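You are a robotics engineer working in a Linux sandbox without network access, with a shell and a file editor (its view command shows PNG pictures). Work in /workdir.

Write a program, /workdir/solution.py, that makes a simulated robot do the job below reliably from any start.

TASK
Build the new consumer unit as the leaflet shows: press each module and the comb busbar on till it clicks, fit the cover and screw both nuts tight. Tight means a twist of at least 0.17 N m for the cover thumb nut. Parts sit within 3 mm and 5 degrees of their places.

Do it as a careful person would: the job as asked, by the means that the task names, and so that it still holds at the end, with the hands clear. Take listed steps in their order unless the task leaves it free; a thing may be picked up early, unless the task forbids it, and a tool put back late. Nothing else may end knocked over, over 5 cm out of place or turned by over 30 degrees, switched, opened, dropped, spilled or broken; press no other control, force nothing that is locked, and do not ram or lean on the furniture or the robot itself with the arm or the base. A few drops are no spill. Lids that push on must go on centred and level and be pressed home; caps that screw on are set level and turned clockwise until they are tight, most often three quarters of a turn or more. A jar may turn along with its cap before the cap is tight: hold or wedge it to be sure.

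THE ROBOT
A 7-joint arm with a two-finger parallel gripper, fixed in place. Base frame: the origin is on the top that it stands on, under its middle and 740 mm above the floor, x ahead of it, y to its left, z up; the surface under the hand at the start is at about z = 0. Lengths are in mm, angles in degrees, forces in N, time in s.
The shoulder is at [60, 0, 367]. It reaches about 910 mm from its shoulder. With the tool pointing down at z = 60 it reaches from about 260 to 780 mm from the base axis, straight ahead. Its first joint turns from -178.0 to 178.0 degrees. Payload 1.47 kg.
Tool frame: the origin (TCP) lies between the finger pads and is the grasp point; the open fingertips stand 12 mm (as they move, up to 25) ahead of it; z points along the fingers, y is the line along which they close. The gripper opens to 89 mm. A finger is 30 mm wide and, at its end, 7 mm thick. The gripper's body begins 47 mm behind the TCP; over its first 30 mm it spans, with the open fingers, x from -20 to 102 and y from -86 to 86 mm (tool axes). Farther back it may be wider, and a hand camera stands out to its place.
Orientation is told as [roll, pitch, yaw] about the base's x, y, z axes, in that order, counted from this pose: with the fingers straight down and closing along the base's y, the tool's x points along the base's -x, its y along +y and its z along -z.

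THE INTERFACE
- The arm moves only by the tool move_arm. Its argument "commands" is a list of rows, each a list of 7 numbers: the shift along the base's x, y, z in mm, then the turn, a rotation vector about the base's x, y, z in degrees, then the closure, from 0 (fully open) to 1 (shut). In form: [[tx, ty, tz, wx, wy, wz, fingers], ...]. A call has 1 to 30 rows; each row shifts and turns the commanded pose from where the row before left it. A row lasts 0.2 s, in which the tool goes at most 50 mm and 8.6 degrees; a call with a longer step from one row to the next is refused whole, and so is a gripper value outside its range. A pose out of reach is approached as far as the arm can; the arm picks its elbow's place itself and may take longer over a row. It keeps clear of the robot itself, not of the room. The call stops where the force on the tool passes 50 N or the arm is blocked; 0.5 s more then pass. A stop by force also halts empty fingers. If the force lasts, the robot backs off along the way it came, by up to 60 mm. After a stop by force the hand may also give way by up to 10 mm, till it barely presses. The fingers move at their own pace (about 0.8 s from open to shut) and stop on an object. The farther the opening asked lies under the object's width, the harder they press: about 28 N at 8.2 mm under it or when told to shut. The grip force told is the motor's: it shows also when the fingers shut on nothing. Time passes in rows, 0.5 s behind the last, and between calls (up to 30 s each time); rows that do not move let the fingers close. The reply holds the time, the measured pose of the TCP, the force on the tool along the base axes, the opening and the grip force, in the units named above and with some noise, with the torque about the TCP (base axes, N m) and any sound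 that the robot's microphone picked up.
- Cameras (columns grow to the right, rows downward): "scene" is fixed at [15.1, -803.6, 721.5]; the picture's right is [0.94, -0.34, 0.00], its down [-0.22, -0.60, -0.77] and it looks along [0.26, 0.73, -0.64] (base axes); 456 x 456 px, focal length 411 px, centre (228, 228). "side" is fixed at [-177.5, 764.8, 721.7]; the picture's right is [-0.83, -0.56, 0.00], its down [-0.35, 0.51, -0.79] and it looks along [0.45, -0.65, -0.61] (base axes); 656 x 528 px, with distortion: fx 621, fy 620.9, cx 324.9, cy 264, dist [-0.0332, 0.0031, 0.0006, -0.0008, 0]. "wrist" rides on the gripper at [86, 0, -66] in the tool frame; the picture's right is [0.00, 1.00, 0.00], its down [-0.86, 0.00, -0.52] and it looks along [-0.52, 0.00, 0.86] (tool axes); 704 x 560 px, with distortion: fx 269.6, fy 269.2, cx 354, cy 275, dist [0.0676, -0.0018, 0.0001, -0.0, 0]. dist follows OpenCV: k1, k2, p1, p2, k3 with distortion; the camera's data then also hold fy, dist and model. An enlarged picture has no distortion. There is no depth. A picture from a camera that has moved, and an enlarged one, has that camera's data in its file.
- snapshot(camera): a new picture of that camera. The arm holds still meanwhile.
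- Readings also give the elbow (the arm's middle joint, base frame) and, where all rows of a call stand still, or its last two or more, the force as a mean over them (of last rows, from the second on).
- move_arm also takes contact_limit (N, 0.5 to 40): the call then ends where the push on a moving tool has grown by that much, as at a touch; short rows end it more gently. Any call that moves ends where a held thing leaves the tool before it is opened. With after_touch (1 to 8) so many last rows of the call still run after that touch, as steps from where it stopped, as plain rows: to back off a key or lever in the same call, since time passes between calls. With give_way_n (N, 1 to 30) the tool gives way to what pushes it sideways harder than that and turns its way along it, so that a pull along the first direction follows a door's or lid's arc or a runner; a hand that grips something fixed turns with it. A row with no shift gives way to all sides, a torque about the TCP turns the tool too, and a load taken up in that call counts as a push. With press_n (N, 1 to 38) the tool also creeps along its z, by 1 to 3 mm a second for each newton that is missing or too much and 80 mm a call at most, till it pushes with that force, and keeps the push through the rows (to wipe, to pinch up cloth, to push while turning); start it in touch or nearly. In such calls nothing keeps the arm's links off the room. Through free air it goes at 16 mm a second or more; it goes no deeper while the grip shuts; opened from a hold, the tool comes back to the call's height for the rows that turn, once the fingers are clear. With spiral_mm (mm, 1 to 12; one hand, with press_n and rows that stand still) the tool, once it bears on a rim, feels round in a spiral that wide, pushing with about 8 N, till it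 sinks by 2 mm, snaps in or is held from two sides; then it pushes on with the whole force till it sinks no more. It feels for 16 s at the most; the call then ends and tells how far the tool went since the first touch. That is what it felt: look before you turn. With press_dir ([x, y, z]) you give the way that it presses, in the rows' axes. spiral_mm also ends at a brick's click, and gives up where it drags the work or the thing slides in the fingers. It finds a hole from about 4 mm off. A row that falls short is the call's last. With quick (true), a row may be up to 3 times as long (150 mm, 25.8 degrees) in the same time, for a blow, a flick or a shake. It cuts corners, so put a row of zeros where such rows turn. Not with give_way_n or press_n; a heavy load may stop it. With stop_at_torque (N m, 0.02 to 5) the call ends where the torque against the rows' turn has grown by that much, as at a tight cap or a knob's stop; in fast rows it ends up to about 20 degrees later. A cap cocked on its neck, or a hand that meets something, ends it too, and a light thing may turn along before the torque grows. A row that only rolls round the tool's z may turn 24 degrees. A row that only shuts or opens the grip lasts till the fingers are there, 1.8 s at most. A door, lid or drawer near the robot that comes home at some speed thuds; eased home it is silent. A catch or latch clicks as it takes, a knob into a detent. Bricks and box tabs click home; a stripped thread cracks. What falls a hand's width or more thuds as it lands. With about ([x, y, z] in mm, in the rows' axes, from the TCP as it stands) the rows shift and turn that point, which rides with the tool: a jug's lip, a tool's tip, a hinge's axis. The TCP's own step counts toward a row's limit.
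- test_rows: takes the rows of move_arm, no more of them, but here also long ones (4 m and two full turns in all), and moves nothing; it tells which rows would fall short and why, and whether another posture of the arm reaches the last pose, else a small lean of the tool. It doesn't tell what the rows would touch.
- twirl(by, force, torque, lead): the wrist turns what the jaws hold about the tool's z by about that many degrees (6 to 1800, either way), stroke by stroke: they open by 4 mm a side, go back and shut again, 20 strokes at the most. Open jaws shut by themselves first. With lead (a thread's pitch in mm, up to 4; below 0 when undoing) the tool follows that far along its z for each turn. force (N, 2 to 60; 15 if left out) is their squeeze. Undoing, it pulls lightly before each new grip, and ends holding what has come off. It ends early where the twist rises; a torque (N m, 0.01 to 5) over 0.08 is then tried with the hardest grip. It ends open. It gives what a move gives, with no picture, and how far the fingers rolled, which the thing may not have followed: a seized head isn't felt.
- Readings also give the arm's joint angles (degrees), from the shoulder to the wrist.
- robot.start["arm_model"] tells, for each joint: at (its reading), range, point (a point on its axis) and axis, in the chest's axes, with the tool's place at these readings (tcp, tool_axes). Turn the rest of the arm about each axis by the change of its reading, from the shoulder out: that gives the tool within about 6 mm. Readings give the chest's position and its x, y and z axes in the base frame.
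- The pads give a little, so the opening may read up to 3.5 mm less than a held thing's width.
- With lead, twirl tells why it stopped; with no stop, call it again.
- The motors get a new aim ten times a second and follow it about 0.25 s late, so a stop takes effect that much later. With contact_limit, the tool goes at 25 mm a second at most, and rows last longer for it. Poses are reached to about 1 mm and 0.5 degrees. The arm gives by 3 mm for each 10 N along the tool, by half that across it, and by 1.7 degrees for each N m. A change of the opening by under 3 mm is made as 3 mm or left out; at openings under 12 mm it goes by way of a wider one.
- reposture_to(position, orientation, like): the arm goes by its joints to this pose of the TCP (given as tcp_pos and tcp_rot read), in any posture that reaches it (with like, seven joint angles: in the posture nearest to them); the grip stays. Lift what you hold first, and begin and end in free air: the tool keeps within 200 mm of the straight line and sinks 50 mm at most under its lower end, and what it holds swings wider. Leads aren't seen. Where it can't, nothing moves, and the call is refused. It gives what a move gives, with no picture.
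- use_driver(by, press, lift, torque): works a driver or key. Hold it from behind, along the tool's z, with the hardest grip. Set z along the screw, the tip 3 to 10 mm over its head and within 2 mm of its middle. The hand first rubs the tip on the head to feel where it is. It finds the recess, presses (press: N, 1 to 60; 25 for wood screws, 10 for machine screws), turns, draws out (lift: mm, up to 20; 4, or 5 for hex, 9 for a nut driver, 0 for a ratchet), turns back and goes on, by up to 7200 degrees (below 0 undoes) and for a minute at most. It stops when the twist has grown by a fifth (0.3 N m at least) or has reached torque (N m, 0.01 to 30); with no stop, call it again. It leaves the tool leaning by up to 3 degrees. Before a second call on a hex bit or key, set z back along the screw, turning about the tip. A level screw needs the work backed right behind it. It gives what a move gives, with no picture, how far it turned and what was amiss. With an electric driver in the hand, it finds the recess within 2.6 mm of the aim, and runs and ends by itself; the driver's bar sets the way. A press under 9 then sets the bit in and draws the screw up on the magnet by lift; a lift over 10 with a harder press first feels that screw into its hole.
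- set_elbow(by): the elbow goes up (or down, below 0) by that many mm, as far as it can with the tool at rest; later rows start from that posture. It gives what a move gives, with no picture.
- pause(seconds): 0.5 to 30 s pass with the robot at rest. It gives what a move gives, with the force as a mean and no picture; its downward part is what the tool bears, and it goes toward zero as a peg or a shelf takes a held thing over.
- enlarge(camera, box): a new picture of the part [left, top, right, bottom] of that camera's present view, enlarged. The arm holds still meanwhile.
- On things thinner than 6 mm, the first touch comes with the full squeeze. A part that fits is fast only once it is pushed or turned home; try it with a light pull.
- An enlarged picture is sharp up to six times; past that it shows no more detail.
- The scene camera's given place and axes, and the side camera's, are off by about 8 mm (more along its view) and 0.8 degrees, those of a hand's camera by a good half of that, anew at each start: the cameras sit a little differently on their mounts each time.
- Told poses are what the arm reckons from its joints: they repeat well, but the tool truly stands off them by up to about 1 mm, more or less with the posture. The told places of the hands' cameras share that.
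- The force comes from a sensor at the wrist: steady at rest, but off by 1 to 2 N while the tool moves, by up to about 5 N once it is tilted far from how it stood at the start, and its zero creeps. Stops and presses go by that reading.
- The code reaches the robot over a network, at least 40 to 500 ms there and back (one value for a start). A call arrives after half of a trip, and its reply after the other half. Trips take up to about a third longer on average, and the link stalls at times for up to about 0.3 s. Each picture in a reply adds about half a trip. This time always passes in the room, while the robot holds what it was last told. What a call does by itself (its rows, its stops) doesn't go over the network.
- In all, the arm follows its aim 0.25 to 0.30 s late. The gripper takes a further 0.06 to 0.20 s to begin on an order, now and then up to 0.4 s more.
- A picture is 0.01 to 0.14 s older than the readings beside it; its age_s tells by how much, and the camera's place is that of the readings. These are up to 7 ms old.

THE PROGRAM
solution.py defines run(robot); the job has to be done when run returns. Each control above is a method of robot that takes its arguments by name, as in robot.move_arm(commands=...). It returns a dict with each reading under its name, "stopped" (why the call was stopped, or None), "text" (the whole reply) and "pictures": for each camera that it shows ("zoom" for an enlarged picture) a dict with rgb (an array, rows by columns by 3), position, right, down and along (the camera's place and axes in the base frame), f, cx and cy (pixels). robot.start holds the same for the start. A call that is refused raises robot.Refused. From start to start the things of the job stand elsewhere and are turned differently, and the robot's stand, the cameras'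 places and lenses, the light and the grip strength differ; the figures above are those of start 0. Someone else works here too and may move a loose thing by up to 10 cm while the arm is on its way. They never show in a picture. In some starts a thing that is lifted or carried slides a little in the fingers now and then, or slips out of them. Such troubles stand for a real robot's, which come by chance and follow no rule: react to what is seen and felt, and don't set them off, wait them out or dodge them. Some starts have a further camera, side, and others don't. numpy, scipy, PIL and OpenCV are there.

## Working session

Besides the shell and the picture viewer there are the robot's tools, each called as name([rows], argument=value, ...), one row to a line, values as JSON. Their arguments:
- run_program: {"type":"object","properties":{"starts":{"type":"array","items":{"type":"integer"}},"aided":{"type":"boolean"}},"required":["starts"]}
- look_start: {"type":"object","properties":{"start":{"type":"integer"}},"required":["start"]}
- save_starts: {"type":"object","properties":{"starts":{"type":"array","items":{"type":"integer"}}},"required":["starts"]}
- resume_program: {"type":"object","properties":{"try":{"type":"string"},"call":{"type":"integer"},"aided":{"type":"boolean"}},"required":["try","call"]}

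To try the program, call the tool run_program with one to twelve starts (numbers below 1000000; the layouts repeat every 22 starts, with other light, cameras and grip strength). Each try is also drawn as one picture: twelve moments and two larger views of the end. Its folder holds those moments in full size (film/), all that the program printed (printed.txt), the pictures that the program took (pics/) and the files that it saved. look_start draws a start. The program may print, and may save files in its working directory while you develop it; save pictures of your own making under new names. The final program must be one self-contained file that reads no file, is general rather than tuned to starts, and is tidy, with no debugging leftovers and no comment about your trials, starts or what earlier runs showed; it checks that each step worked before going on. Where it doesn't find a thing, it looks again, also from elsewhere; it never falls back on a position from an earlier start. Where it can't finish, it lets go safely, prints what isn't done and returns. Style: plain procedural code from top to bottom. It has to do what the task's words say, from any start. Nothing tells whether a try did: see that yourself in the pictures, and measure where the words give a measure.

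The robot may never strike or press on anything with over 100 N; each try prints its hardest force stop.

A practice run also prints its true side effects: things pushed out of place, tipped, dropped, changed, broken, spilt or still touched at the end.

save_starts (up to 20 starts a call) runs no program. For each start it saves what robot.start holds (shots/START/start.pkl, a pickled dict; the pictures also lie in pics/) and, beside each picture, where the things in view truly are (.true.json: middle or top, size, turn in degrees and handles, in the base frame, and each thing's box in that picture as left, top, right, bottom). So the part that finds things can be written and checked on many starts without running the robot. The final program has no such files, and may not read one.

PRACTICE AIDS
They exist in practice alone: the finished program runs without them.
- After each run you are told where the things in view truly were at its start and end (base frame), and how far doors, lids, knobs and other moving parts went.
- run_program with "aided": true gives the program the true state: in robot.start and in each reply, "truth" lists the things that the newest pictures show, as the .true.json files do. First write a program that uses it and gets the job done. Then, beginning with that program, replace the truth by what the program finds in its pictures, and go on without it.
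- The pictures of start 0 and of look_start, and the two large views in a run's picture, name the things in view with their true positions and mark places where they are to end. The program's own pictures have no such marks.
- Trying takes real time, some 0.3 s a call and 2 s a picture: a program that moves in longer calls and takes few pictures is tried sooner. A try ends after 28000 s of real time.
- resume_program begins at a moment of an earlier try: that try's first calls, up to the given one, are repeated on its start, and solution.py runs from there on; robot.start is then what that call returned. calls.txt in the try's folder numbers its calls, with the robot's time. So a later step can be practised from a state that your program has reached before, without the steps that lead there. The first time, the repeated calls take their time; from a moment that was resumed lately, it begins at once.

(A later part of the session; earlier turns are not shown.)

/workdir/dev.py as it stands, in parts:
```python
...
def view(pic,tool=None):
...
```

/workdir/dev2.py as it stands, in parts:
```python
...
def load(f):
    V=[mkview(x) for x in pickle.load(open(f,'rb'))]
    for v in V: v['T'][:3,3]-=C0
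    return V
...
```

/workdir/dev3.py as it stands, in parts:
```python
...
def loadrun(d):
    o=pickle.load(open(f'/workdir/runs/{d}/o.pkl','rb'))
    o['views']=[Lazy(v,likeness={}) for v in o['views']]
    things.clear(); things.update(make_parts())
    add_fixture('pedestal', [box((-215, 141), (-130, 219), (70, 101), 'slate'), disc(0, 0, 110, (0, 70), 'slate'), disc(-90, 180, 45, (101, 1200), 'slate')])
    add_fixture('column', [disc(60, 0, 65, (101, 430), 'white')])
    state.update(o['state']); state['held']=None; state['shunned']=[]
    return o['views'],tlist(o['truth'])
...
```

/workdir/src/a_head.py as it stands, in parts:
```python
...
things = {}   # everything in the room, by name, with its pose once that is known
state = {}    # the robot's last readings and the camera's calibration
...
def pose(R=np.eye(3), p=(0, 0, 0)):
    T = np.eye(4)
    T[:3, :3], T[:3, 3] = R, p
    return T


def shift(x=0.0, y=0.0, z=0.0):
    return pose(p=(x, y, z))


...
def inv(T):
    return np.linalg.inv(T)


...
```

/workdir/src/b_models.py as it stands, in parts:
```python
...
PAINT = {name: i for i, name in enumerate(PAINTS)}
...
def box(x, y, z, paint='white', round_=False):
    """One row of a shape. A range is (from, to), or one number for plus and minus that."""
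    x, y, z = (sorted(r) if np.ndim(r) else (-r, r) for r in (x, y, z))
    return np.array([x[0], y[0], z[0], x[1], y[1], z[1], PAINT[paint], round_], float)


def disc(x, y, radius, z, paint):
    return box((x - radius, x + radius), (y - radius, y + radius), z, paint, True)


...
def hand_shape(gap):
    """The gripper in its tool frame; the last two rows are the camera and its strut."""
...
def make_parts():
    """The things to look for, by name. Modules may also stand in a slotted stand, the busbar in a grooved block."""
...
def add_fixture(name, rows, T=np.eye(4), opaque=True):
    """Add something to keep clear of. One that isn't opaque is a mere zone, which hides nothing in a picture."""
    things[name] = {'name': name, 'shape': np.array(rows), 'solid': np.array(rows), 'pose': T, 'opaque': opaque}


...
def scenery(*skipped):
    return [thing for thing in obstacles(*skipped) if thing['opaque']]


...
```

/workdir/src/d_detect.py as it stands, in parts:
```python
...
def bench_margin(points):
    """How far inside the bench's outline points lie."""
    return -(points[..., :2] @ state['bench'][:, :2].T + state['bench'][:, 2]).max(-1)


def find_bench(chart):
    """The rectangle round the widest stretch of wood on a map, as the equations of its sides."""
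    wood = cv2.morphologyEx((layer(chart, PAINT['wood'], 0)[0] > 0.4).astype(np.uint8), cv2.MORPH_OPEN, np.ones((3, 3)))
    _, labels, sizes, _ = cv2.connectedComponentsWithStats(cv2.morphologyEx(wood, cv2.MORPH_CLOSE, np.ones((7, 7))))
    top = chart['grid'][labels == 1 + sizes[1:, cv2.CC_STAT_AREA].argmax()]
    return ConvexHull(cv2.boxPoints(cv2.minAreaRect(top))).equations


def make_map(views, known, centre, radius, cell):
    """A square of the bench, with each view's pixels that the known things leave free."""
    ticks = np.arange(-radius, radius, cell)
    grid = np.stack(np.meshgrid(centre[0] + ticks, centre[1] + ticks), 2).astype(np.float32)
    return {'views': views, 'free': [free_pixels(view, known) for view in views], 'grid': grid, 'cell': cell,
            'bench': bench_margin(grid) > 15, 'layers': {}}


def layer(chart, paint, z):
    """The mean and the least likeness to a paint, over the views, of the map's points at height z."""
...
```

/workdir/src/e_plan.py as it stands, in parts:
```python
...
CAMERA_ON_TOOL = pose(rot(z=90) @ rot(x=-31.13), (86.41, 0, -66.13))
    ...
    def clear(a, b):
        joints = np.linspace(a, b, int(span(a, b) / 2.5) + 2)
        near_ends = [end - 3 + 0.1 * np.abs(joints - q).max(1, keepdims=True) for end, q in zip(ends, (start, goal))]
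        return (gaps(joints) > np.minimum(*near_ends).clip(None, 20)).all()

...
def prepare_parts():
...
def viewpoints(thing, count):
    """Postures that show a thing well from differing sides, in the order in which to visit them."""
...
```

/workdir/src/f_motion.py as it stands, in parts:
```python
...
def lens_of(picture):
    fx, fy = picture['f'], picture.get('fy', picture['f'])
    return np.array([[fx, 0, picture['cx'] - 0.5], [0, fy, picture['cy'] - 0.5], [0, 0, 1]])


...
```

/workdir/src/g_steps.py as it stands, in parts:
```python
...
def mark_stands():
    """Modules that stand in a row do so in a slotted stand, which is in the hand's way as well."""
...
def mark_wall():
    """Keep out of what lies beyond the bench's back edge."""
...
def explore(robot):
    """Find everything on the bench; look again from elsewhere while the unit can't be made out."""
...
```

run_program(starts=[300,301,302,303,304,305,306,307])

```text
start 300: the program ran to its end; ended at 1444 s after 664 calls; force stops 0; side effects: none; picture: runs/035_start300/film.png
truly, at the start (base frame, mm): consumer unit cover middle [432.0, 294.0, 41.0], turned 115.0 degrees; red isolator switch middle [213.0, 428.0, 18.0], turned -93.0 degrees; earth leakage breaker middle [406.0, -514.0, 18.0], turned 167.0 degrees; purple toggle breaker middle [216.0, -272.0, 46.0], turned -87.0 degrees; orange toggle breaker middle [224.0, -425.0, 46.0], turned -87.0 degrees; yellow toggle breaker middle [141.0, 292.0, 46.0], turned -80.0 degrees; green toggle breaker middle [218.0, -317.0, 46.0], turned -87.0 degrees; grey blanking module middle [375.0, 40.0, 33.0], turned -14.0 degrees; comb busbar middle [350.0, -300.0, 19.0], turned -92.0 degrees; cover thumb nut middle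 [41.0, -364.0, 11.0], turned -16.0 degrees; cover thumb nut middle [385.0, -414.0, 11.0], turned 46.0 degrees; consumer unit leaflet middle [529.0, -190.0, 133.0], turned -91.0 degrees; grooved block middle [350.0, -300.0, 8.0], turned -92.0 degrees; slotted stand middle [220.0, -348.0, 11.0], turned -87.0 degrees
truly, at the end (base frame, mm): consumer unit cover middle [260.0, -49.0, 67.0], turned -90.0 degrees; red isolator switch middle [260.0, 22.0, 67.0], turned -90.0 degrees; earth leakage breaker middle [260.0, -14.0, 67.0], turned -90.0 degrees; purple toggle breaker middle [260.0, -41.0, 67.0], turned -90.0 degrees; blue toggle breaker middle [260.0, -59.0, 67.0], turned -90.0 degrees; orange toggle breaker middle [260.0, -77.0, 67.0], turned -89.0 degrees; yellow toggle breaker middle [260.0, -95.0, 67.0], turned -90.0 degrees; green toggle breaker middle [260.0, -113.0, 67.0], turned -90.0 degrees; grey blanking module middle [260.0, -131.0, 62.0], turned -90.0 degrees; comb busbar middle [220.0, -68.0, 79.0], turned -90.0 degrees; cover thumb nut middle [260.0, 63.0, 104.0], turned 157.0 degrees; cover thumb nut middle [260.0, -163.0, 104.0], turned -13.0 degrees; grooved block middle [350.0, -300.0, 8.0], turned -92.0 degrees; slotted stand middle [220.0, -348.0, 11.0], turned -87.0 degrees; consumer unit leaflet middle [529.0, -190.0, 133.0], turned -91.0 degrees
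blue breaker: it has moved in the fingers
The consumer unit is built.

start 301: the program ran to its end; ended at 502 s after 178 calls; force stops 0; side effects: none; picture: runs/035_start301/film.png
truly, at the start (base frame, mm): consumer unit cover middle [459.0, 165.0, 41.0], turned -6.0 degrees; red isolator switch middle [114.0, 296.0, 18.0], turned 9.0 degrees; earth leakage breaker middle [373.0, -649.0, 18.0], turned 166.0 degrees; purple toggle breaker middle [222.0, -381.0, 46.0], turned -127.0 degrees; blue toggle breaker middle [234.0, 49.0, 46.0], turned -79.0 degrees; orange toggle breaker middle [130.0, -504.0, 46.0], turned -127.0 degrees; yellow toggle breaker middle [204.0, 199.0, 46.0], turned -79.0 degrees; green toggle breaker middle [195.0, -417.0, 46.0], turned -127.0 degrees; grey blanking module middle [225.0, 93.0, 41.0], turned -79.0 degrees; comb busbar middle [416.0, -316.0, 8.0], turned -85.0 degrees; cover thumb nut middle [370.0, -571.0, 11.0], turned -97.0 degrees; cover thumb nut middle [406.0, -505.0, 11.0], turned -129.0 degrees; slotted stand middle [219.0, 124.0, 11.0], turned -79.0 degrees
truly, at the end (base frame, mm): consumer unit cover middle [459.0, 165.0, 41.0], turned -6.0 degrees; red isolator switch middle [114.0, 296.0, 18.0], turned 9.0 degrees; earth leakage breaker middle [373.0, -649.0, 18.0], turned 166.0 degrees; purple toggle breaker middle [222.0, -381.0, 46.0], turned -127.0 degrees; blue toggle breaker middle [234.0, 49.0, 46.0], turned -79.0 degrees; orange toggle breaker middle [130.0, -504.0, 46.0], turned -127.0 degrees; yellow toggle breaker middle [204.0, 199.0, 46.0], turned -79.0 degrees; green toggle breaker middle [195.0, -417.0, 46.0], turned -127.0 degrees; grey blanking module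 middle [225.0, 93.0, 41.0], turned -79.0 degrees; comb busbar middle [416.0, -316.0, 8.0], turned -85.0 degrees; cover thumb nut middle [370.0, -571.0, 11.0], turned -97.0 degrees; cover thumb nut middle [406.0, -505.0, 11.0], turned -129.0 degrees
isolator: it can't be found
isolator: it can't be found
isolator: it can't be found
Stopped, since the isolator can't be fitted. Not fitted: isolator, earth leakage breaker, purple breaker, blue breaker, orange breaker, yellow breaker, green breaker, blanking module, busbar, cover, left nut, right nut.

start 302: the program ran to its end; ended at 1588 s after 698 calls; force stops 0; side effects: none; picture: runs/035_start302/film.png
truly, at the start (base frame, mm): consumer unit cover middle [476.0, 350.0, 41.0], turned 178.0 degrees; red isolator switch middle [246.0, 415.0, 18.0], turned -63.0 degrees; earth leakage breaker middle [356.0, -486.0, 18.0], turned 5.0 degrees; purple toggle breaker middle [229.0, -257.0, 46.0], turned -106.0 degrees; blue toggle breaker middle [250.0, 159.0, 46.0], turned -90.0 degrees; orange toggle breaker middle [186.0, -404.0, 46.0], turned -106.0 degrees; yellow toggle breaker middle [250.0, 312.0, 46.0], turned -90.0 degrees; green toggle breaker middle [216.0, -300.0, 46.0], turned -106.0 degrees; grey blanking module middle [457.0, 200.0, 9.0], turned 146.0 degrees; comb busbar middle [419.0, -324.0, 8.0], turned -97.0 degrees; cover thumb nut middle [443.0, -239.0, 11.0], turned -89.0 degrees; cover thumb nut middle [556.0, -426.0, 11.0], turned 122.0 degrees; slotted stand middle [250.0, 235.0, 11.0], turned -90.0 degrees; consumer unit leaflet middle [610.0, -151.0, 133.0], turned -91.0 degrees
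truly, at the end (base frame, mm): consumer unit cover middle [310.0, -50.0, 67.0], turned -90.0 degrees; red isolator switch middle [310.0, 22.0, 67.0], turned -90.0 degrees; earth leakage breaker middle [310.0, -14.0, 67.0], turned -90.0 degrees; purple toggle breaker middle [310.0, -41.0, 67.0], turned -90.0 degrees; blue toggle breaker middle [310.0, -59.0, 67.0], turned -90.0 degrees; orange toggle breaker middle [310.0, -77.0, 67.0], turned -90.0 degrees; yellow toggle breaker middle [310.0, -95.0, 67.0], turned -90.0 degrees; green toggle breaker middle [310.0, -113.0, 67.0], turned -90.0 degrees; grey blanking module middle [310.0, -131.0, 62.0], turned -90.0 degrees; comb busbar middle [270.0, -68.0, 79.0], turned -90.0 degrees; cover thumb nut middle [310.0, -163.0, 104.0], turned -80.0 degrees; cover thumb nut middle [310.0, 63.0, 104.0], turned 125.0 degrees; grooved block middle [370.0, -300.0, 8.0], turned -90.0 degrees; slotted stand middle [207.0, -330.0, 11.0], turned -106.0 degrees; consumer unit leaflet middle [610.0, -151.0, 133.0], turned -91.0 degrees
earth leakage breaker: it has moved in the fingers
orange breaker: it has moved in the fingers
blanking module: it has moved in the fingers
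The consumer unit is built.

start 303: the program ran to its end; ended at 1430 s after 678 calls; force stops 0; side effects: none; picture: runs/035_start303/film.png
truly, at the start (base frame, mm): consumer unit cover middle [490.0, 248.0, 41.0], turned -33.0 degrees; red isolator switch middle [44.0, 338.0, 18.0], turned 177.0 degrees; earth leakage breaker middle [450.0, -555.0, 18.0], turned 156.0 degrees; purple toggle breaker middle [103.0, -319.0, 46.0], turned -75.0 degrees; blue toggle breaker middle [232.0, 102.0, 46.0], turned -85.0 degrees; orange toggle breaker middle [142.0, -467.0, 46.0], turned -75.0 degrees; yellow toggle breaker middle [218.0, 254.0, 46.0], turned -85.0 degrees; green toggle breaker middle [114.0, -363.0, 46.0], turned -75.0 degrees; grey blanking module middle [228.0, 147.0, 41.0], turned -85.0 degrees; comb busbar middle [389.0, -341.0, 8.0], turned -103.0 degrees; cover thumb nut middle [249.0, -516.0, 11.0], turned -150.0 degrees; cover thumb nut middle [315.0, -633.0, 11.0], turned 63.0 degrees; slotted stand middle [225.0, 178.0, 11.0], turned -85.0 degrees
truly, at the end (base frame, mm): consumer unit cover middle [261.0, -100.0, 67.0], turned -90.0 degrees; red isolator switch middle [260.0, -28.0, 67.0], turned -90.0 degrees; earth leakage breaker middle [260.0, -64.0, 67.0], turned -90.0 degrees; purple toggle breaker middle [260.0, -91.0, 67.0], turned -90.0 degrees; blue toggle breaker middle [260.0, -109.0, 67.0], turned -90.0 degrees; orange toggle breaker middle [260.0, -127.0, 67.0], turned -90.0 degrees; yellow toggle breaker middle [260.0, -145.0, 67.0], turned -90.0 degrees; green toggle breaker middle [260.0, -163.0, 67.0], turned -90.0 degrees; grey blanking module middle [260.0, -181.0, 62.0], turned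 -90.0 degrees; comb busbar middle [220.0, -118.0, 79.0], turned -90.0 degrees; cover thumb nut middle [260.0, -213.0, 104.0], turned -162.0 degrees; cover thumb nut middle [260.0, 13.0, 104.0], turned -126.0 degrees; grooved block middle [320.0, -350.0, 8.0], turned -90.0 degrees; consumer unit leaflet middle [565.0, -190.0, 133.0], turned -91.0 degrees; slotted stand middle [122.0, -393.0, 11.0], turned -75.0 degrees
The consumer unit is built.

start 304: the program ran to its end; ended at 1498 s after 651 calls; force stops 0; side effects: none; picture: runs/035_start304/film.png
truly, at the start (base frame, mm): consumer unit cover middle [806.0, 121.0, 41.0], turned -33.0 degrees; red isolator switch middle [558.0, 325.0, 46.0], turned -157.0 degrees; earth leakage breaker middle [192.0, -281.0, 18.0], turned 33.0 degrees; purple toggle breaker middle [312.0, -41.0, 46.0], turned -135.0 degrees; blue toggle breaker middle [467.0, 286.0, 46.0], turned -157.0 degrees; orange toggle breaker middle [204.0, -150.0, 46.0], turned -135.0 degrees; yellow toggle breaker middle [608.0, 346.0, 46.0], turned -157.0 degrees; green toggle breaker middle [280.0, -73.0, 46.0], turned -135.0 degrees; grey blanking module middle [703.0, 439.0, 9.0], turned -136.0 degrees; comb busbar middle [324.0, -373.0, 8.0], turned -22.0 degrees; cover thumb nut middle [455.0, -153.0, 11.0], turned -51.0 degrees; cover thumb nut middle [181.0, -26.0, 11.0], turned -29.0 degrees; slotted stand middle [538.0, 316.0, 11.0], turned -157.0 degrees
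truly, at the end (base frame, mm): consumer unit cover middle [502.0, 64.0, 67.0], turned -135.0 degrees; red isolator switch middle [553.0, 114.0, 67.0], turned -135.0 degrees; earth leakage breaker middle [528.0, 89.0, 67.0], turned -135.0 degrees; purple toggle breaker middle [508.0, 70.0, 67.0], turned -135.0 degrees; blue toggle breaker middle [496.0, 57.0, 67.0], turned -135.0 degrees; orange toggle breaker middle [483.0, 44.0, 67.0], turned -135.0 degrees; yellow toggle breaker middle [470.0, 32.0, 67.0], turned -135.0 degrees; green toggle breaker middle [458.0, 19.0, 67.0], turned -135.0 degrees; grey blanking module middle [445.0, 6.0, 62.0], turned -135.0 degrees; comb busbar middle [461.0, 79.0, 79.0], turned -135.0 degrees; cover thumb nut middle [582.0, 143.0, 104.0], turned -60.0 degrees; cover thumb nut middle [422.0, -16.0, 104.0], turned -108.0 degrees; grooved block middle [368.0, -156.0, 8.0], turned -135.0 degrees; consumer unit leaflet middle [636.0, -199.0, 133.0], turned -132.0 degrees; slotted stand middle [258.0, -96.0, 11.0], turned -135.0 degrees; slotted stand middle [537.0, 316.0, 11.0], turned -157.0 degrees
The consumer unit is built.

start 305: the program ran to its end; ended at 1992 s after 788 calls; force stops 0; side effects: none; picture: runs/035_start305/film.png
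truly, at the start (base frame, mm): consumer unit cover middle [548.0, 182.0, 41.0], turned 76.0 degrees; red isolator switch middle [239.0, 103.0, 46.0], turned -88.0 degrees; earth leakage breaker middle [254.0, -666.0, 18.0], turned -75.0 degrees; purple toggle breaker middle [124.0, -362.0, 46.0], turned -72.0 degrees; blue toggle breaker middle [242.0, 4.0, 46.0], turned -88.0 degrees; orange toggle breaker middle [171.0, -507.0, 46.0], turned -72.0 degrees; yellow toggle breaker middle [238.0, 157.0, 46.0], turned -88.0 degrees; green toggle breaker middle [138.0, -405.0, 46.0], turned -72.0 degrees; grey blanking module middle [360.0, 160.0, 9.0], turned -60.0 degrees; comb busbar middle [438.0, -325.0, 8.0], turned 88.0 degrees; cover thumb nut middle [420.0, -596.0, 11.0], turned -11.0 degrees; cover thumb nut middle [376.0, -676.0, 11.0], turned -150.0 degrees; consumer unit leaflet middle [578.0, -373.0, 133.0], turned -96.0 degrees; grooved block middle [370.0, -450.0, 8.0], turned -90.0 degrees; slotted stand middle [147.0, -435.0, 11.0], turned -72.0 degrees
truly, at the end (base frame, mm): consumer unit cover middle [311.0, -200.0, 67.0], turned -90.0 degrees; red isolator switch middle [310.0, -128.0, 67.0], turned -90.0 degrees; earth leakage breaker middle [310.0, -164.0, 67.0], turned -90.0 degrees; purple toggle breaker middle [310.0, -191.0, 67.0], turned -90.0 degrees; blue toggle breaker middle [310.0, -209.0, 67.0], turned -90.0 degrees; orange toggle breaker middle [310.0, -227.0, 67.0], turned -90.0 degrees; yellow toggle breaker middle [310.0, -245.0, 67.0], turned -90.0 degrees; green toggle breaker middle [310.0, -263.0, 67.0], turned -90.0 degrees; grey blanking module middle [310.0, -281.0, 62.0], turned -90.0 degrees; comb busbar middle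 [270.0, -218.0, 79.0], turned -90.0 degrees; cover thumb nut middle [310.0, -87.0, 104.0], turned -73.0 degrees; cover thumb nut middle [310.0, -313.0, 104.0], turned 165.0 degrees; grooved block middle [370.0, -450.0, 8.0], turned -90.0 degrees; consumer unit leaflet middle [578.0, -373.0, 133.0], turned -96.0 degrees; slotted stand middle [147.0, -435.0, 11.0], turned -72.0 degrees
earth leakage breaker: it slipped out of the fingers
busbar: it slipped out of the fingers
The consumer unit is built.

start 306: the program ran to its end; ended at 1729 s after 640 calls; force stops 0; side effects: none; picture: runs/035_start306/film.png
truly, at the start (base frame, mm): consumer unit cover middle [489.0, 157.0, 41.0], turned 146.0 degrees; red isolator switch middle [225.0, 238.0, 46.0], turned -94.0 degrees; earth leakage breaker middle [430.0, -458.0, 18.0], turned 85.0 degrees; purple toggle breaker middle [251.0, -351.0, 46.0], turned -104.0 degrees; blue toggle breaker middle [218.0, 139.0, 46.0], turned -94.0 degrees; orange toggle breaker middle [213.0, -499.0, 46.0], turned -104.0 degrees; yellow toggle breaker middle [229.0, 292.0, 46.0], turned -94.0 degrees; green toggle breaker middle [240.0, -394.0, 46.0], turned -104.0 degrees; grey blanking module middle [221.0, 184.0, 41.0], turned -94.0 degrees; comb busbar middle [428.0, -186.0, 8.0], turned -73.0 degrees; cover thumb nut middle [348.0, -568.0, 11.0], turned -79.0 degrees; cover thumb nut middle [419.0, -603.0, 11.0], turned -15.0 degrees; slotted stand middle [223.0, 215.0, 11.0], turned -94.0 degrees
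truly, at the end (base frame, mm): consumer unit cover middle [311.0, -100.0, 67.0], turned -90.0 degrees; red isolator switch middle [310.0, -28.0, 67.0], turned -90.0 degrees; earth leakage breaker middle [310.0, -64.0, 67.0], turned -90.0 degrees; purple toggle breaker middle [310.0, -91.0, 67.0], turned -90.0 degrees; blue toggle breaker middle [310.0, -109.0, 67.0], turned -90.0 degrees; orange toggle breaker middle [310.0, -127.0, 67.0], turned -90.0 degrees; yellow toggle breaker middle [310.0, -145.0, 67.0], turned -90.0 degrees; green toggle breaker middle [310.0, -163.0, 67.0], turned -90.0 degrees; grey blanking module middle [310.0, -181.0, 62.0], turned -90.0 degrees; comb busbar middle [270.0, -118.0, 79.0], turned -90.0 degrees; cover thumb nut middle [310.0, 13.0, 104.0], turned -110.0 degrees; cover thumb nut middle [310.0, -213.0, 104.0], turned -43.0 degrees; grooved block middle [370.0, -350.0, 8.0], turned -90.0 degrees; slotted stand middle [232.0, -425.0, 11.0], turned -104.0 degrees; consumer unit leaflet middle [597.0, -252.0, 133.0], turned -88.0 degrees
earth leakage breaker: the fingers didn't close on it as they should
The consumer unit is built.

start 307: the program ran to its end; ended at 1368 s after 651 calls; force stops 0; side effects: none; picture: runs/035_start307/film.png
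truly, at the start (base frame, mm): consumer unit cover middle [545.0, 95.0, 41.0], turned -8.0 degrees; red isolator switch middle [315.0, 330.0, 18.0], turned 147.0 degrees; earth leakage breaker middle [392.0, -671.0, 18.0], turned 10.0 degrees; purple toggle breaker middle [144.0, -375.0, 46.0], turned -72.0 degrees; blue toggle breaker middle [239.0, 48.0, 46.0], turned -92.0 degrees; orange toggle breaker middle [191.0, -521.0, 46.0], turned -72.0 degrees; yellow toggle breaker middle [244.0, 201.0, 46.0], turned -92.0 degrees; green toggle breaker middle [158.0, -418.0, 46.0], turned -72.0 degrees; grey blanking module middle [241.0, 93.0, 41.0], turned -92.0 degrees; comb busbar middle [307.0, -450.0, 8.0], turned 106.0 degrees; cover thumb nut middle [440.0, -376.0, 11.0], turned -128.0 degrees; cover thumb nut middle [448.0, -519.0, 11.0], turned -13.0 degrees; slotted stand middle [242.0, 125.0, 11.0], turned -92.0 degrees; consumer unit leaflet middle [601.0, -301.0, 133.0], turned -83.0 degrees
truly, at the end (base frame, mm): consumer unit cover middle [311.0, -150.0, 67.0], turned -90.0 degrees; red isolator switch middle [310.0, -78.0, 67.0], turned -90.0 degrees; earth leakage breaker middle [310.0, -114.0, 67.0], turned -90.0 degrees; purple toggle breaker middle [310.0, -141.0, 67.0], turned -90.0 degrees; blue toggle breaker middle [310.0, -159.0, 67.0], turned -90.0 degrees; orange toggle breaker middle [310.0, -177.0, 67.0], turned -90.0 degrees; yellow toggle breaker middle [310.0, -195.0, 67.0], turned -90.0 degrees; green toggle breaker middle [310.0, -213.0, 67.0], turned -90.0 degrees; grey blanking module middle [310.0, -231.0, 62.0], turned -90.0 degrees; comb busbar middle [270.0, -168.0, 79.0], turned -90.0 degrees; cover thumb nut middle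 [310.0, -37.0, 104.0], turned -105.0 degrees; cover thumb nut middle [310.0, -263.0, 104.0], turned -21.0 degrees; grooved block middle [370.0, -400.0, 8.0], turned -90.0 degrees; consumer unit leaflet middle [601.0, -301.0, 133.0], turned -83.0 degrees; slotted stand middle [167.0, -448.0, 11.0], turned -72.0 degrees
isolator: the fingers didn't get down to it
busbar: it has moved in the fingers
The consumer unit is built.
```

```bash
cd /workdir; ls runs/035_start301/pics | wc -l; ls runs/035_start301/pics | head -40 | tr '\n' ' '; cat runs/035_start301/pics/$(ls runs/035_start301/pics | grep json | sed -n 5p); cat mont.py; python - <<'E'
import glob,cv2,numpy as np
F=sorted(glob.glob('/workdir/runs/035_start301/pics/*zoom*.png'))
print(len(F))
I=[cv2.resize(cv2.imread(f),(352,280)) for f in F[:20]]
cv2.imwrite('/workdir/v/a.png',np.vstack([np.hstack(I[i:i+5]) for i in range(0,20,5)]))
E
```

```text
178
000_scene.json 000_scene.png 000_side.json 000_side.png 000_wrist.json 000_wrist.png 004_zoom.json 004_zoom.png 006_zoom.json 006_zoom.png 008_zoom.json 008_zoom.png 011_zoom.json 011_zoom.png 013_zoom.json 013_zoom.png 015_zoom.json 015_zoom.png 018_zoom.json 018_zoom.png 020_zoom.json 020_zoom.png 023_zoom.json 023_zoom.png 025_zoom.json 025_zoom.png 028_zoom.json 028_zoom.png 030_zoom.json 030_zoom.png 033_zoom.json 033_zoom.png 035_zoom.json 035_zoom.png 039_zoom.json 039_zoom.png 041_zoom.json 041_zoom.png 044_zoom.json 044_zoom.png {"position": [282.8, 379.8, 501.1], "right": [0.5024, 0.8647, -0.0004], "down": [0.8647, -0.5024, -0.002], "along": [-0.0019, 0.0007, -1.0], "f": 401.0, "cx": 311.7, "cy": 334.4, "age_s": 0.024}import cv2,numpy as np,sys,glob
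def mont(fs,out,cols=3,w=640,rot=False):
    ims=[]
    for f in fs:
        i=cv2.imread(f) if isinstance(f,str) else f
        if rot: i=i[::-1,::-1]
        h=int(w*0.8); s=min(w/i.shape[1],h/i.shape[0]); i=cv2.resize(i,None,fx=s,fy=s,interpolation=cv2.INTER_AREA if s<1 else cv2.INTER_CUBIC)
        c=np.zeros((h,w,3),np.uint8); c[:i.shape[0],:i.shape[1]]=i[:h,:w]
        if isinstance(f,str): cv2.putText(c,f.split('/')[-1][:-4],(4,18),0,0.6,(0,255,255),2)
        ims.append(c)
    while len(ims)%cols: ims.append(np.zeros_like(ims[0]))
    cv2.imwrite(out,np.vstack([np.hstack(ims[r:r+cols]) for r in range(0,len(ims),cols)]))
if __name__=='__main__':
    mont(sys.argv[4:],sys.argv[1],int(sys.argv[2]),int(sys.argv[3]))
86
```

View /workdir/v/a.png

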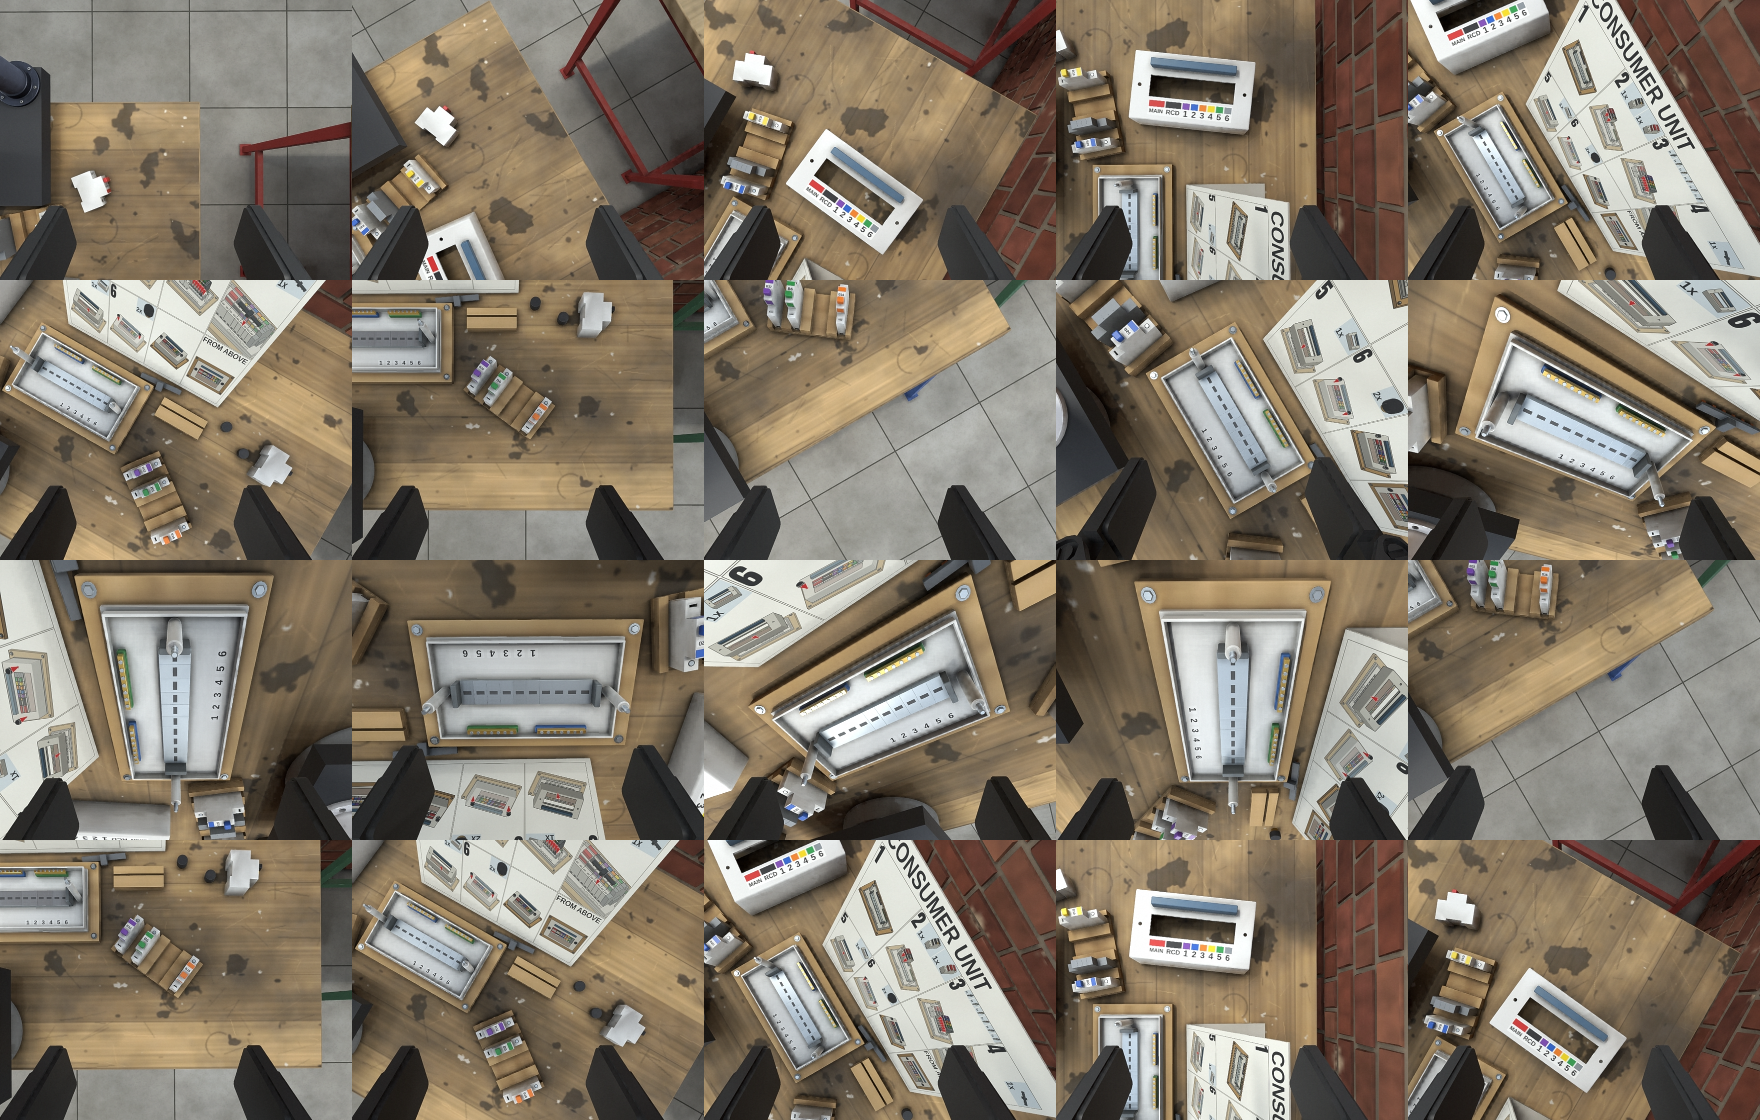

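```bash
cd /workdir && cat > clean.py <<'E'
# clean.py: views of a clean-build run, from its pics folder
from dev3 import *
import dev3,json
def picviews(run,gap=88.7):
    V=[]
    for f in sorted(glob.glob(f'/workdir/runs/{run}/pics/*zoom.png'),key=lambda f:int(os.path.basename(f).split('_')[0])):
        p=json.load(open(f[:-3]+'json')); told=pose(Rotation.from_matrix(np.c_[p['right'],p['down'],p['along']]).as_matrix(),p['position'])
        V.append(Pic(file=f,K=lens_of(p),told=told,hand=[dict(shape=hand_shape(gap)[:-2],pose=told@inv(CAMERA_ON_TOOL))],likeness={}))
    return V
class Pic(dict):
    def __missing__(self,k):
        if k!='image': raise KeyError(k)
        self[k]=cv2.GaussianBlur(cv2.imread(self['file'])[...,::-1].astype(np.float32),(0,0),.8); return self[k]
def fresh():
    things.clear(); things.update(make_parts())
    add_fixture('pedestal', [box((-215, 141), (-130, 219), (70, 101), 'slate'), disc(0, 0, 110, (0, 70), 'slate'), disc(-90, 180, 45, (101, 1200), 'slate')])
    add_fixture('column', [disc(60, 0, 65, (101, 430), 'white')]); prepare_parts()
    state.update(held=None,built=['unit'],shunned=[],missed=[],mount=np.eye(4),height_slack=10,bench=np.array([[0,0,-1e3]]))
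def replay(V,n=8):
    fresh(); it=iter(V[n:n+6]); dev3.viewpoints=lambda *a:range(6); dev3.travel=lambda *a:0; dev3.look=lambda *a:next(it); dev3.lift=lambda *a:0; dev3.survey=lambda *a:V[:n]
    explore(None)
if __name__=='__main__':
    V=picviews(sys.argv[1]); replay(V); print(state['white'],state['bench'])
    pickle.dump(({n:t['pose'] for n,t in things.items()},state),open('st.pkl','wb'))
E
python clean.py 035_start301 2>&1 | cut -c1-200 | grep -v '^ *\[\|^$'
```

```text
find unit [ 311.  -148.5   56. ] yaw -90 up [-0. -0.  1.] 0.55
find leaflet [ 515.8 -252.7  138.9] yaw -89 up [-0.   0.9  0.5] 0.81
find cover [458.8 166.3  47.2] yaw -6 up [-0.  0.  1.] 0.81
find unit [ 312.5 -149.4   54.4] yaw -90 up [-0. -0.  1.] 0.64
calibration [0.81, 0.63] [0.27 1.59 4.47] [0.11 0.16 0.2 ] [ 311.71 -150.22    0.28] -90.08
calibration [0.81, 0.63] [0.3  1.59 4.48] [0.11 0.15 0.21] [ 311.71 -150.22    0.27] -90.09
calibration [0.81] [0.31 1.59 4.48] [0.11 0.15 0.22] [ 311.71 -150.22    0.27] -90.09
calibration [0.81] [0.29 1.59 4.48] [0.11 0.15 0.21] [ 311.71 -150.22    0.27] -90.09
find leaflet [ 515.1 -254.1  138.5] yaw -90 up [0.  0.9 0.5] 0.82
find cover [460.7 166.   40.9] yaw -6 up [-0.  0.  1.] 0.8
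find isolator [113.8 297.2  17.8] yaw -116 up [1. 0. 0.] 0.7
find earth le [ 375.2 -650.5   17.7] yaw -24 up [ 1.  0. -0.] 0.78
find purple b [ 223.7 -381.8   45. ] yaw -127 up [-0.  0.  1.] 0.64
find blue bre [234.7  50.3  45. ] yaw -79 up [-0.  0.  1.] 0.63
find orange b [ 131.4 -504.8   45. ] yaw -127 up [0. 0. 1.] 0.68
find yellow b [204.6 200.   45. ] yaw -79 up [0. 0. 1.] 0.62
find green br [ 196.4 -418.1   45. ] yaw -126 up [-0.  0.  1.] 0.64
find blanking [226.2  94.3  40.9] yaw -79 up [-0.  0.  1.] 0.48
find busbar [ 417.9 -316.4    7.7] yaw -85 up [-0.   0.5  0.9] 0.84
find left nut [ 408.  -506.1   10.1] yaw -113 up [ 0. -0.  1.] 0.67
find right nu [ 371.7 -572.7   10.1] yaw 150 up [-0.  0.  1.] 0.66
wall 440
find block [ 371.8 -401.4    7.9] yaw -90 up [-0. -0.  1.] 0.75
```

```bash
cd /workdir && cat > m4.py <<'E'
from clean import *
fresh(); P,S=pickle.load(open('st.pkl','rb')); state.update(S)
for n,T in P.items():
    if n in things: things[n]['pose']=T
print(state['white'],state['bench'])
mark_stands(); mark_wall(); state['joints']=np.array([0,5,0,115,0,60,0.])
print(viewpoints(things['isolator'],4))
V=picviews('035_start301')
for i,v in enumerate(V): print(i,os.path.basename(v['file'])[:3],v['told'][:3,3].round(),round(v['K'][0,0]),end=' | ')
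E
python m4.py | cut -c1-4000; tail -5 runs/035_start301/calls.txt; sed -n 33,42p runs/035_start301/calls.txt
```

```text
[225.52 227.92 220.67] [[  -0.   -1. -848.]
 [   1.   -0. -758.]
 [  -1.    0. -100.]
 [  -0.    1. -550.]]
wall 440
[array([ 81.92, -14.01,   0.01, 162.61, -21.38,  31.61, 100.23]), array([ 82.03,   4.45,   0.  , 142.64,  -1.84,  41.71,  -6.5 ]), array([  76.86,  -12.47,   -0.02,  160.16,   18.5 ,   36.32, -118.49]), array([ 69.34,   0.51,  -0.  , 148.02,   8.99,  38.7 ,  31.96])]
0 004 [ 60. 440. 500.] 401 | 1 006 [283. 380. 501.] 401 | 2 008 [442. 220. 501.] 401 | 3 011 [502.  -1. 501.] 401 | 4 013 [ 442. -220.  501.] 401 | 5 015 [ 281. -381.  501.] 401 | 6 018 [  62. -440.  501.] 401 | 7 020 [-158. -382.  501.] 401 | 8 023 [ 311. -149.  368.] 379 | 9 025 [485. -48. 295.] 487 | 10 028 [ 311. -349.  295.] 498 | 11 030 [ 204. -148.  350.] 477 | 12 033 [ 486. -248.  296.] 487 | 13 035 [311.  53. 295.] 498 | 14 039 [-159. -381.  501.] 401 | 15 041 [  61. -440.  501.] 401 | 16 044 [ 282. -380.  501.] 401 | 17 046 [ 442. -221.  501.] 401 | 18 048 [501.  -1. 501.] 401 | 19 051 [442. 219. 501.] 401 | 20 053 [280. 381. 501.] 401 | 21 055 [ 60. 440. 501.] 401 | 22 058 [ 62. 330. 501.] 401 | 23 060 [225. 286. 501.] 401 | 24 062 [346. 165. 501.] 401 | 25 064 [392.   0. 501.] 401 | 26 067 [ 346. -165.  501.] 401 | 27 069 [ 226. -286.  501.] 401 | 28 071 [  62. -330.  502.] 401 | 29 073 [-104. -286.  502.] 401 | 30 076 [-199. -451.  501.] 401 | 31 078 [  62. -520.  501.] 401 | 32 080 [ 322. -449.  502.] 401 | 33 082 [ 512. -258.  502.] 401 | 34 084 [581.  -1. 501.] 401 | 35 086 [511. 258. 501.] 401 | 36 089 [322. 449. 501.] 401 | 37 091 [ 60. 519. 502.] 401 | 38 095 [ 61. 440. 500.] 401 | 39 097 [281. 382. 502.] 401 | 40 099 [442. 220. 501.] 401 | 41 101 [501.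  -1. 501.] 401 | 42 103 [ 442. -220.  501.] 401 | 43 105 [ 280. -381.  501.] 401 | 44 108 [  61. -440.  500.] 401 | 45 110 [-160. -381.  501.] 401 | 46 113 [-103. -286.  501.] 401 | 47 115 [  62. -330.  501.] 401 | 48 117 [ 225. -286.  501.] 401 | 49 119 [ 347. -166.  502.] 401 | 50 121 [390.  -0. 501.] 401 | 51 123 [346. 163. 500.] 401 | 52 125 [226. 286. 500.] 401 | 53 127 [ 61. 329. 501.] 401 | 54 130 [ 61. 519. 501.] 401 | 55 132 [323. 448. 501.] 401 | 56 134 [511. 261. 501.] 401 | 57 136 [581.  -0. 501.] 401 | 58 138 [ 512. -260.  501.] 401 | 59 140 [ 322. -450.  501.] 401 | 60 142 [  61. -520.  501.] 401 | 61 144 [-198. -451.  501.] 401 | 62 148 [-158. -381.  501.] 401 | 63 150 [  62. -440.  501.] 401 | 64 152 [ 280. -382.  501.] 401 | 65 154 [ 442. -220.  501.] 401 | 66 156 [501.  -0. 501.] 401 | 67 158 [441. 220. 501.] 401 | 68 160 [280. 381. 501.] 401 | 69 162 [ 60. 439. 501.] 401 | 70 165 [ 62. 329. 500.] 401 | 71 167 [225. 286. 501.] 401 | 72 169 [347. 164. 501.] 401 | 73 171 [391.  -1. 501.] 401 | 74 173 [ 348. -165.  501.] 401 | 75 175 [ 226. -286.  501.] 401 | 76 177 [  62. -330.  501.] 401 | 77 179 [-103. -286.  501.] 401 | 78 182 [-198. -451.  501.] 401 | 79 184 [  62. -520.  501.] 401 | 80 186 [ 320. -452.  501.] 401 | 81 188 [ 512. -261.  502.] 401 | 82 190 [581.   0. 501.] 401 | 83 192 [513. 259. 501.] 401 | 84 194 [320. 450. 501.] 401 | 85 196 [ 60. 519. 501.] 401 | 
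174 467.7 s enlarge
175 469.2 s reposture_to
176 469.3 s enlarge
177 501.3 s move_arm
178 502.5 s move_arm
33 94.8 s reposture_to
34 94.8 s enlarge
35 96.2 s reposture_to
36 96.2 s enlarge
37 98.8 s reposture_to
38 98.8 s enlarge
39 100.8 s reposture_to
40 100.8 s enlarge
41 103.8 s reposture_to
42 103.8 s enlarge
```

```bash
cd /workdir && awk '{d=$2-p; p=$2; if (d>4) print $1,$2,$4,d}' runs/035_start301/calls.txt | tr '\n' ';'; echo; awk '{d=$2-p; p=$2; if (d>4 && $1<60) print $1,$2,$4,d}' runs/035_start303/calls.txt | tr '\n' ';'; echo; cat runs/035_start301/pics/000_wrist.json; cat runs/035_start303/pics/000_wrist.json; ls runs/035_start301
```

```text
1 6.8 move_arm 6.8;18 42.7 reposture_to 20.1;30 90.3 reposture_to 32.1;47 140.0 reposture_to 32.4;63 185.0 reposture_to 32.3;79 229.3 move_arm 32;96 275.9 reposture_to 31.3;112 319.4 reposture_to 31.5;128 364.9 move_arm 32;145 411.3 reposture_to 31.2;161 456.2 reposture_to 31.5;177 501.3 move_arm 32;
1 6.6 move_arm 6.6;18 43.7 reposture_to 18.8;20 48.0 reposture_to 4.1;28 59.2 reposture_to 4.7;30 91.2 reposture_to 31.9;33 97.7 reposture_to 4.5;35 104.8 move_arm 6.9;36 109.2 reposture_to 4.4;39 115.4 move_arm 4.7;48 131.5 move_arm 4.7;55 144.7 reposture_to 4.6;57 151.7 move_arm 6.8;
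{"position": [310.6, 195.4, 440.8], "right": [-0.0006, 1.0, 0.0024], "down": [0.8558, -0.0007, 0.5173], "along": [0.5173, 0.0023, -0.8558], "f": 269.6, "cx": 354.0, "cy": 275.0, "fy": 269.2, "dist": [0.0676, -0.0018, 0.0001, -0.0, 0], "model": "radial", "age_s": 0.033}{"position": [323.1, 216.2, 431.4], "right": [-0.0008, 1.0, -0.0012], "down": [0.856, 0.0013, 0.5169], "along": [0.5169, -0.0006, -0.856], "f": 269.6, "cx": 354.0, "cy": 275.0, "fy": 269.2, "dist": [0.0676, -0.0018, 0.0001, -0.0, 0], "model": "radial", "age_s": 0.041}calls.txt
film
film.png
pics
printed.txt
solution.py
```

```bash
cd /workdir && cat > m5.py <<'E'
from clean import *
fresh(); V=picviews('035_start301')[:8]; T0=[v['told'].copy() for v in V]
pixels = np.vstack([view['image'][:400:4, ::4].reshape(-1, 3) for view in V])
state['white'] = np.median(pixels[pixels.min(1) > np.percentile(pixels.min(1), 91)], 0)
rng=np.random.default_rng(0); ims=[]
for k in range(12):
    o=rng.normal(0,.7,3)*(k>0)
    for v,T in zip(V,T0): v['told']=shift(*o)@T
    ch=make_map(V,scenery(),(250,0),950,6); b=find_bench(ch); print(o.round(1),b[:,2].round())
    wood = cv2.morphologyEx((layer(ch, PAINT['wood'], 0)[0] > 0.4).astype(np.uint8), cv2.MORPH_OPEN, np.ones((3, 3)))
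    w=cv2.morphologyEx(wood, cv2.MORPH_CLOSE, np.ones((7, 7))); state2=state['bench']; state['bench']=b
    im=np.dstack([w*200]*3); im[np.abs(bench_margin(ch['grid']))<4]=(0,0,255); state['bench']=state2; ims.append(im[::-1])
cv2.imwrite('v/a.png',np.vstack([np.hstack(ims[:3]),np.hstack(ims[3:6])]))
E
python m5.py
```

```text
[ 0. -0.  0.] [-848. -758. -100. -550.]
[ 0.1 -0.4  0.3] [ -63. -717. -102. -852.]
[ 0.9  0.7 -0.5] [-848. -758. -100. -550.]
[-0.9 -0.4  0. ] [-848. -722. -100.  -58.]
[-1.6 -0.2 -0.9] [-848. -728. -100.  -58.]
[-0.5 -0.4 -0.2] [ -63. -717. -102. -853.]
[ 0.3  0.7 -0.1] [-848. -758. -100. -550.]
[ 1.  -0.5  0.2] [-848. -758. -100. -550.]
[ 0.6  0.1 -0.5] [-848. -758. -100. -550.]
[-0.6 -0.3  0.2] [-848. -722. -100.  -58.]
[-0.7 -0.1 -0.1] [-848. -722. -100.  -58.]
[0.4 0.2 0.2] [-848. -758. -100. -550.]
```

View /workdir/v/a.png

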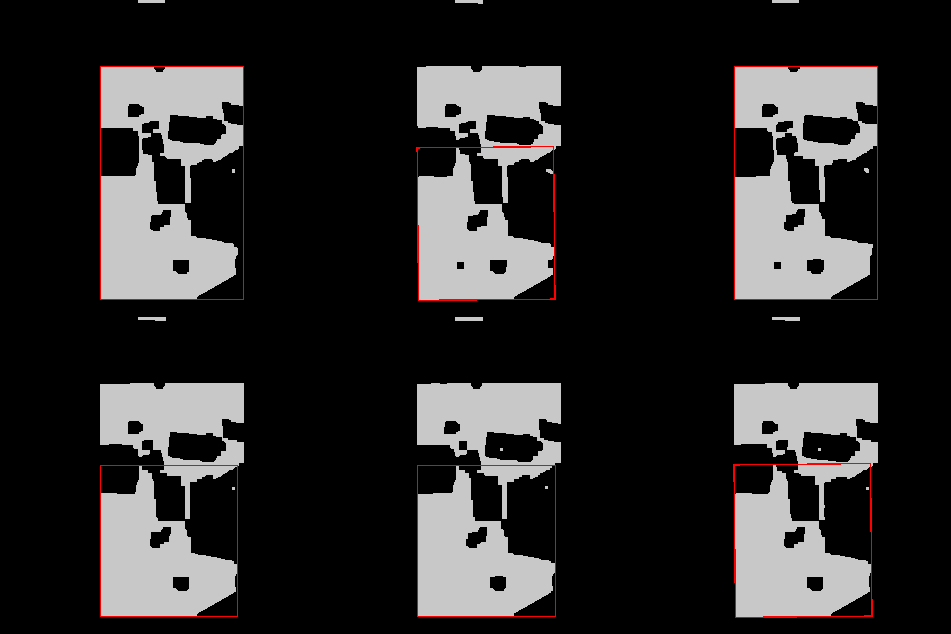

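```bash
cd /workdir && cat > m6.py <<'E'
from clean import *
out={}
for d in sorted(glob.glob('runs/02[3589]*')+glob.glob('runs/03[245]*')):
    d=d[5:]; fresh(); V=picviews(d)
    n=next((i for i,v in enumerate(V) if abs(v['K'][0,0]-401)>1),0); V=V[:n]
    if n<6: continue
    pixels = np.vstack([view['image'][:400:4, ::4].reshape(-1, 3) for view in V])
    state['white'] = np.median(pixels[pixels.min(1) > np.percentile(pixels.min(1), 91)], 0)
    ch=make_map(V,scenery(),(250,0),950,6); out[d]=layer(ch, PAINT['wood'], 0)[0]; out['grid']=ch['grid']
pickle.dump(out,open('wood.pkl','wb')); print(len(out))
E
timeout 560 python m6.py; cat > m7.py <<'E'
import pickle,cv2,numpy as np
W=pickle.load(open('wood.pkl','rb')); G=W.pop('grid'); ims=[]
for d,w in W.items():
    wood = cv2.morphologyEx((w > 0.4).astype(np.uint8), cv2.MORPH_OPEN, np.ones((3, 3)))
    m=cv2.morphologyEx(wood, cv2.MORPH_CLOSE, np.ones((7, 7)))
    n,L,S,_=cv2.connectedComponentsWithStats(m)
    c=sorted([(int(S[k,4]),int(np.linalg.norm(G[L==k],axis=1).min())) for k in range(1,n)],reverse=True)
    if len(c)>1 and c[1][0]>100: print(d[4:],c[:4])
    ims.append(cv2.resize(m[::-1]*200,(158,158)))
while len(ims)%11: ims.append(0*ims[0])
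cv2.imwrite('v/a.png',np.vstack([np.hstack(ims[i:i+11]) for i in range(0,len(ims),11)]))
E
python m7.py
```

```text
55
start107 [(22214, 116), (837, 880), (157, 554)]
start121 [(19043, 110), (1469, 788), (433, 848), (387, 851)]
start122 [(22153, 116), (712, 873), (201, 889), (150, 662)]
start125 [(21231, 116), (108, 936), (20, 869)]
start127 [(23923, 113), (175, 515)]
start130 [(23394, 116), (120, 480)]
start131 [(23243, 118), (150, 930), (103, 502)]
start143 [(19748, 120), (1651, 801), (426, 852), (357, 860)]
start144 [(22240, 117), (635, 879), (181, 897), (143, 657)]
start145 [(20694, 116), (1623, 783), (441, 844), (145, 699)]
start146 [(23168, 123), (204, 513)]
start150 [(19266, 116), (2152, 694), (514, 729), (108, 932)]
start151 [(22379, 110), (711, 880), (157, 548)]
start160 [(22853, 118), (608, 886), (187, 522)]
start146 [(23206, 122), (200, 513)]
start149 [(24243, 110), (162, 516)]
start155 [(20897, 146), (294, 916), (114, 451)]
start168 [(21976, 110), (156, 496), (9, 684)]
start177 [(24019, 116), (146, 458)]
start178 [(23308, 110), (116, 571)]
start182 [(21837, 110), (950, 871), (176, 510)]
start187 [(19486, 116), (1486, 782), (434, 848), (427, 847)]
start189 [(20670, 116), (1441, 771), (438, 839), (137, 699)]
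start190 [(22830, 116), (136, 504)]
start193 [(22370, 120), (148, 515), (30, 179)]
start194 [(18462, 116), (2507, 694), (477, 737), (76, 944)]
start205 [(20887, 119), (143, 522), (112, 936)]
start206 [(23313, 116), (141, 577)]
start208 [(23499, 124), (183, 590), (9, 189)]
start215 [(22833, 110), (141, 513), (18, 756)]
start226 [(22956, 116), (610, 892), (184, 521)]
start227 [(21431, 125), (151, 527), (72, 943), (22, 787)]
start230 [(23820, 123), (206, 596), (36, 932)]
start231 [(19658, 110), (1649, 783), (535, 852), (478, 842)]
start234 [(23213, 116), (158, 511), (12, 698)]
start238 [(19151, 113), (1116, 695), (482, 761), (324, 791)]
start300 [(22986, 119), (173, 513)]
start303 [(24031, 116), (166, 516)]
start304 [(19294, 119), (1755, 690), (523, 734), (103, 932)]
start305 [(21715, 111), (938, 868), (110, 545)]
start306 [(22896, 116), (118, 482)]
```

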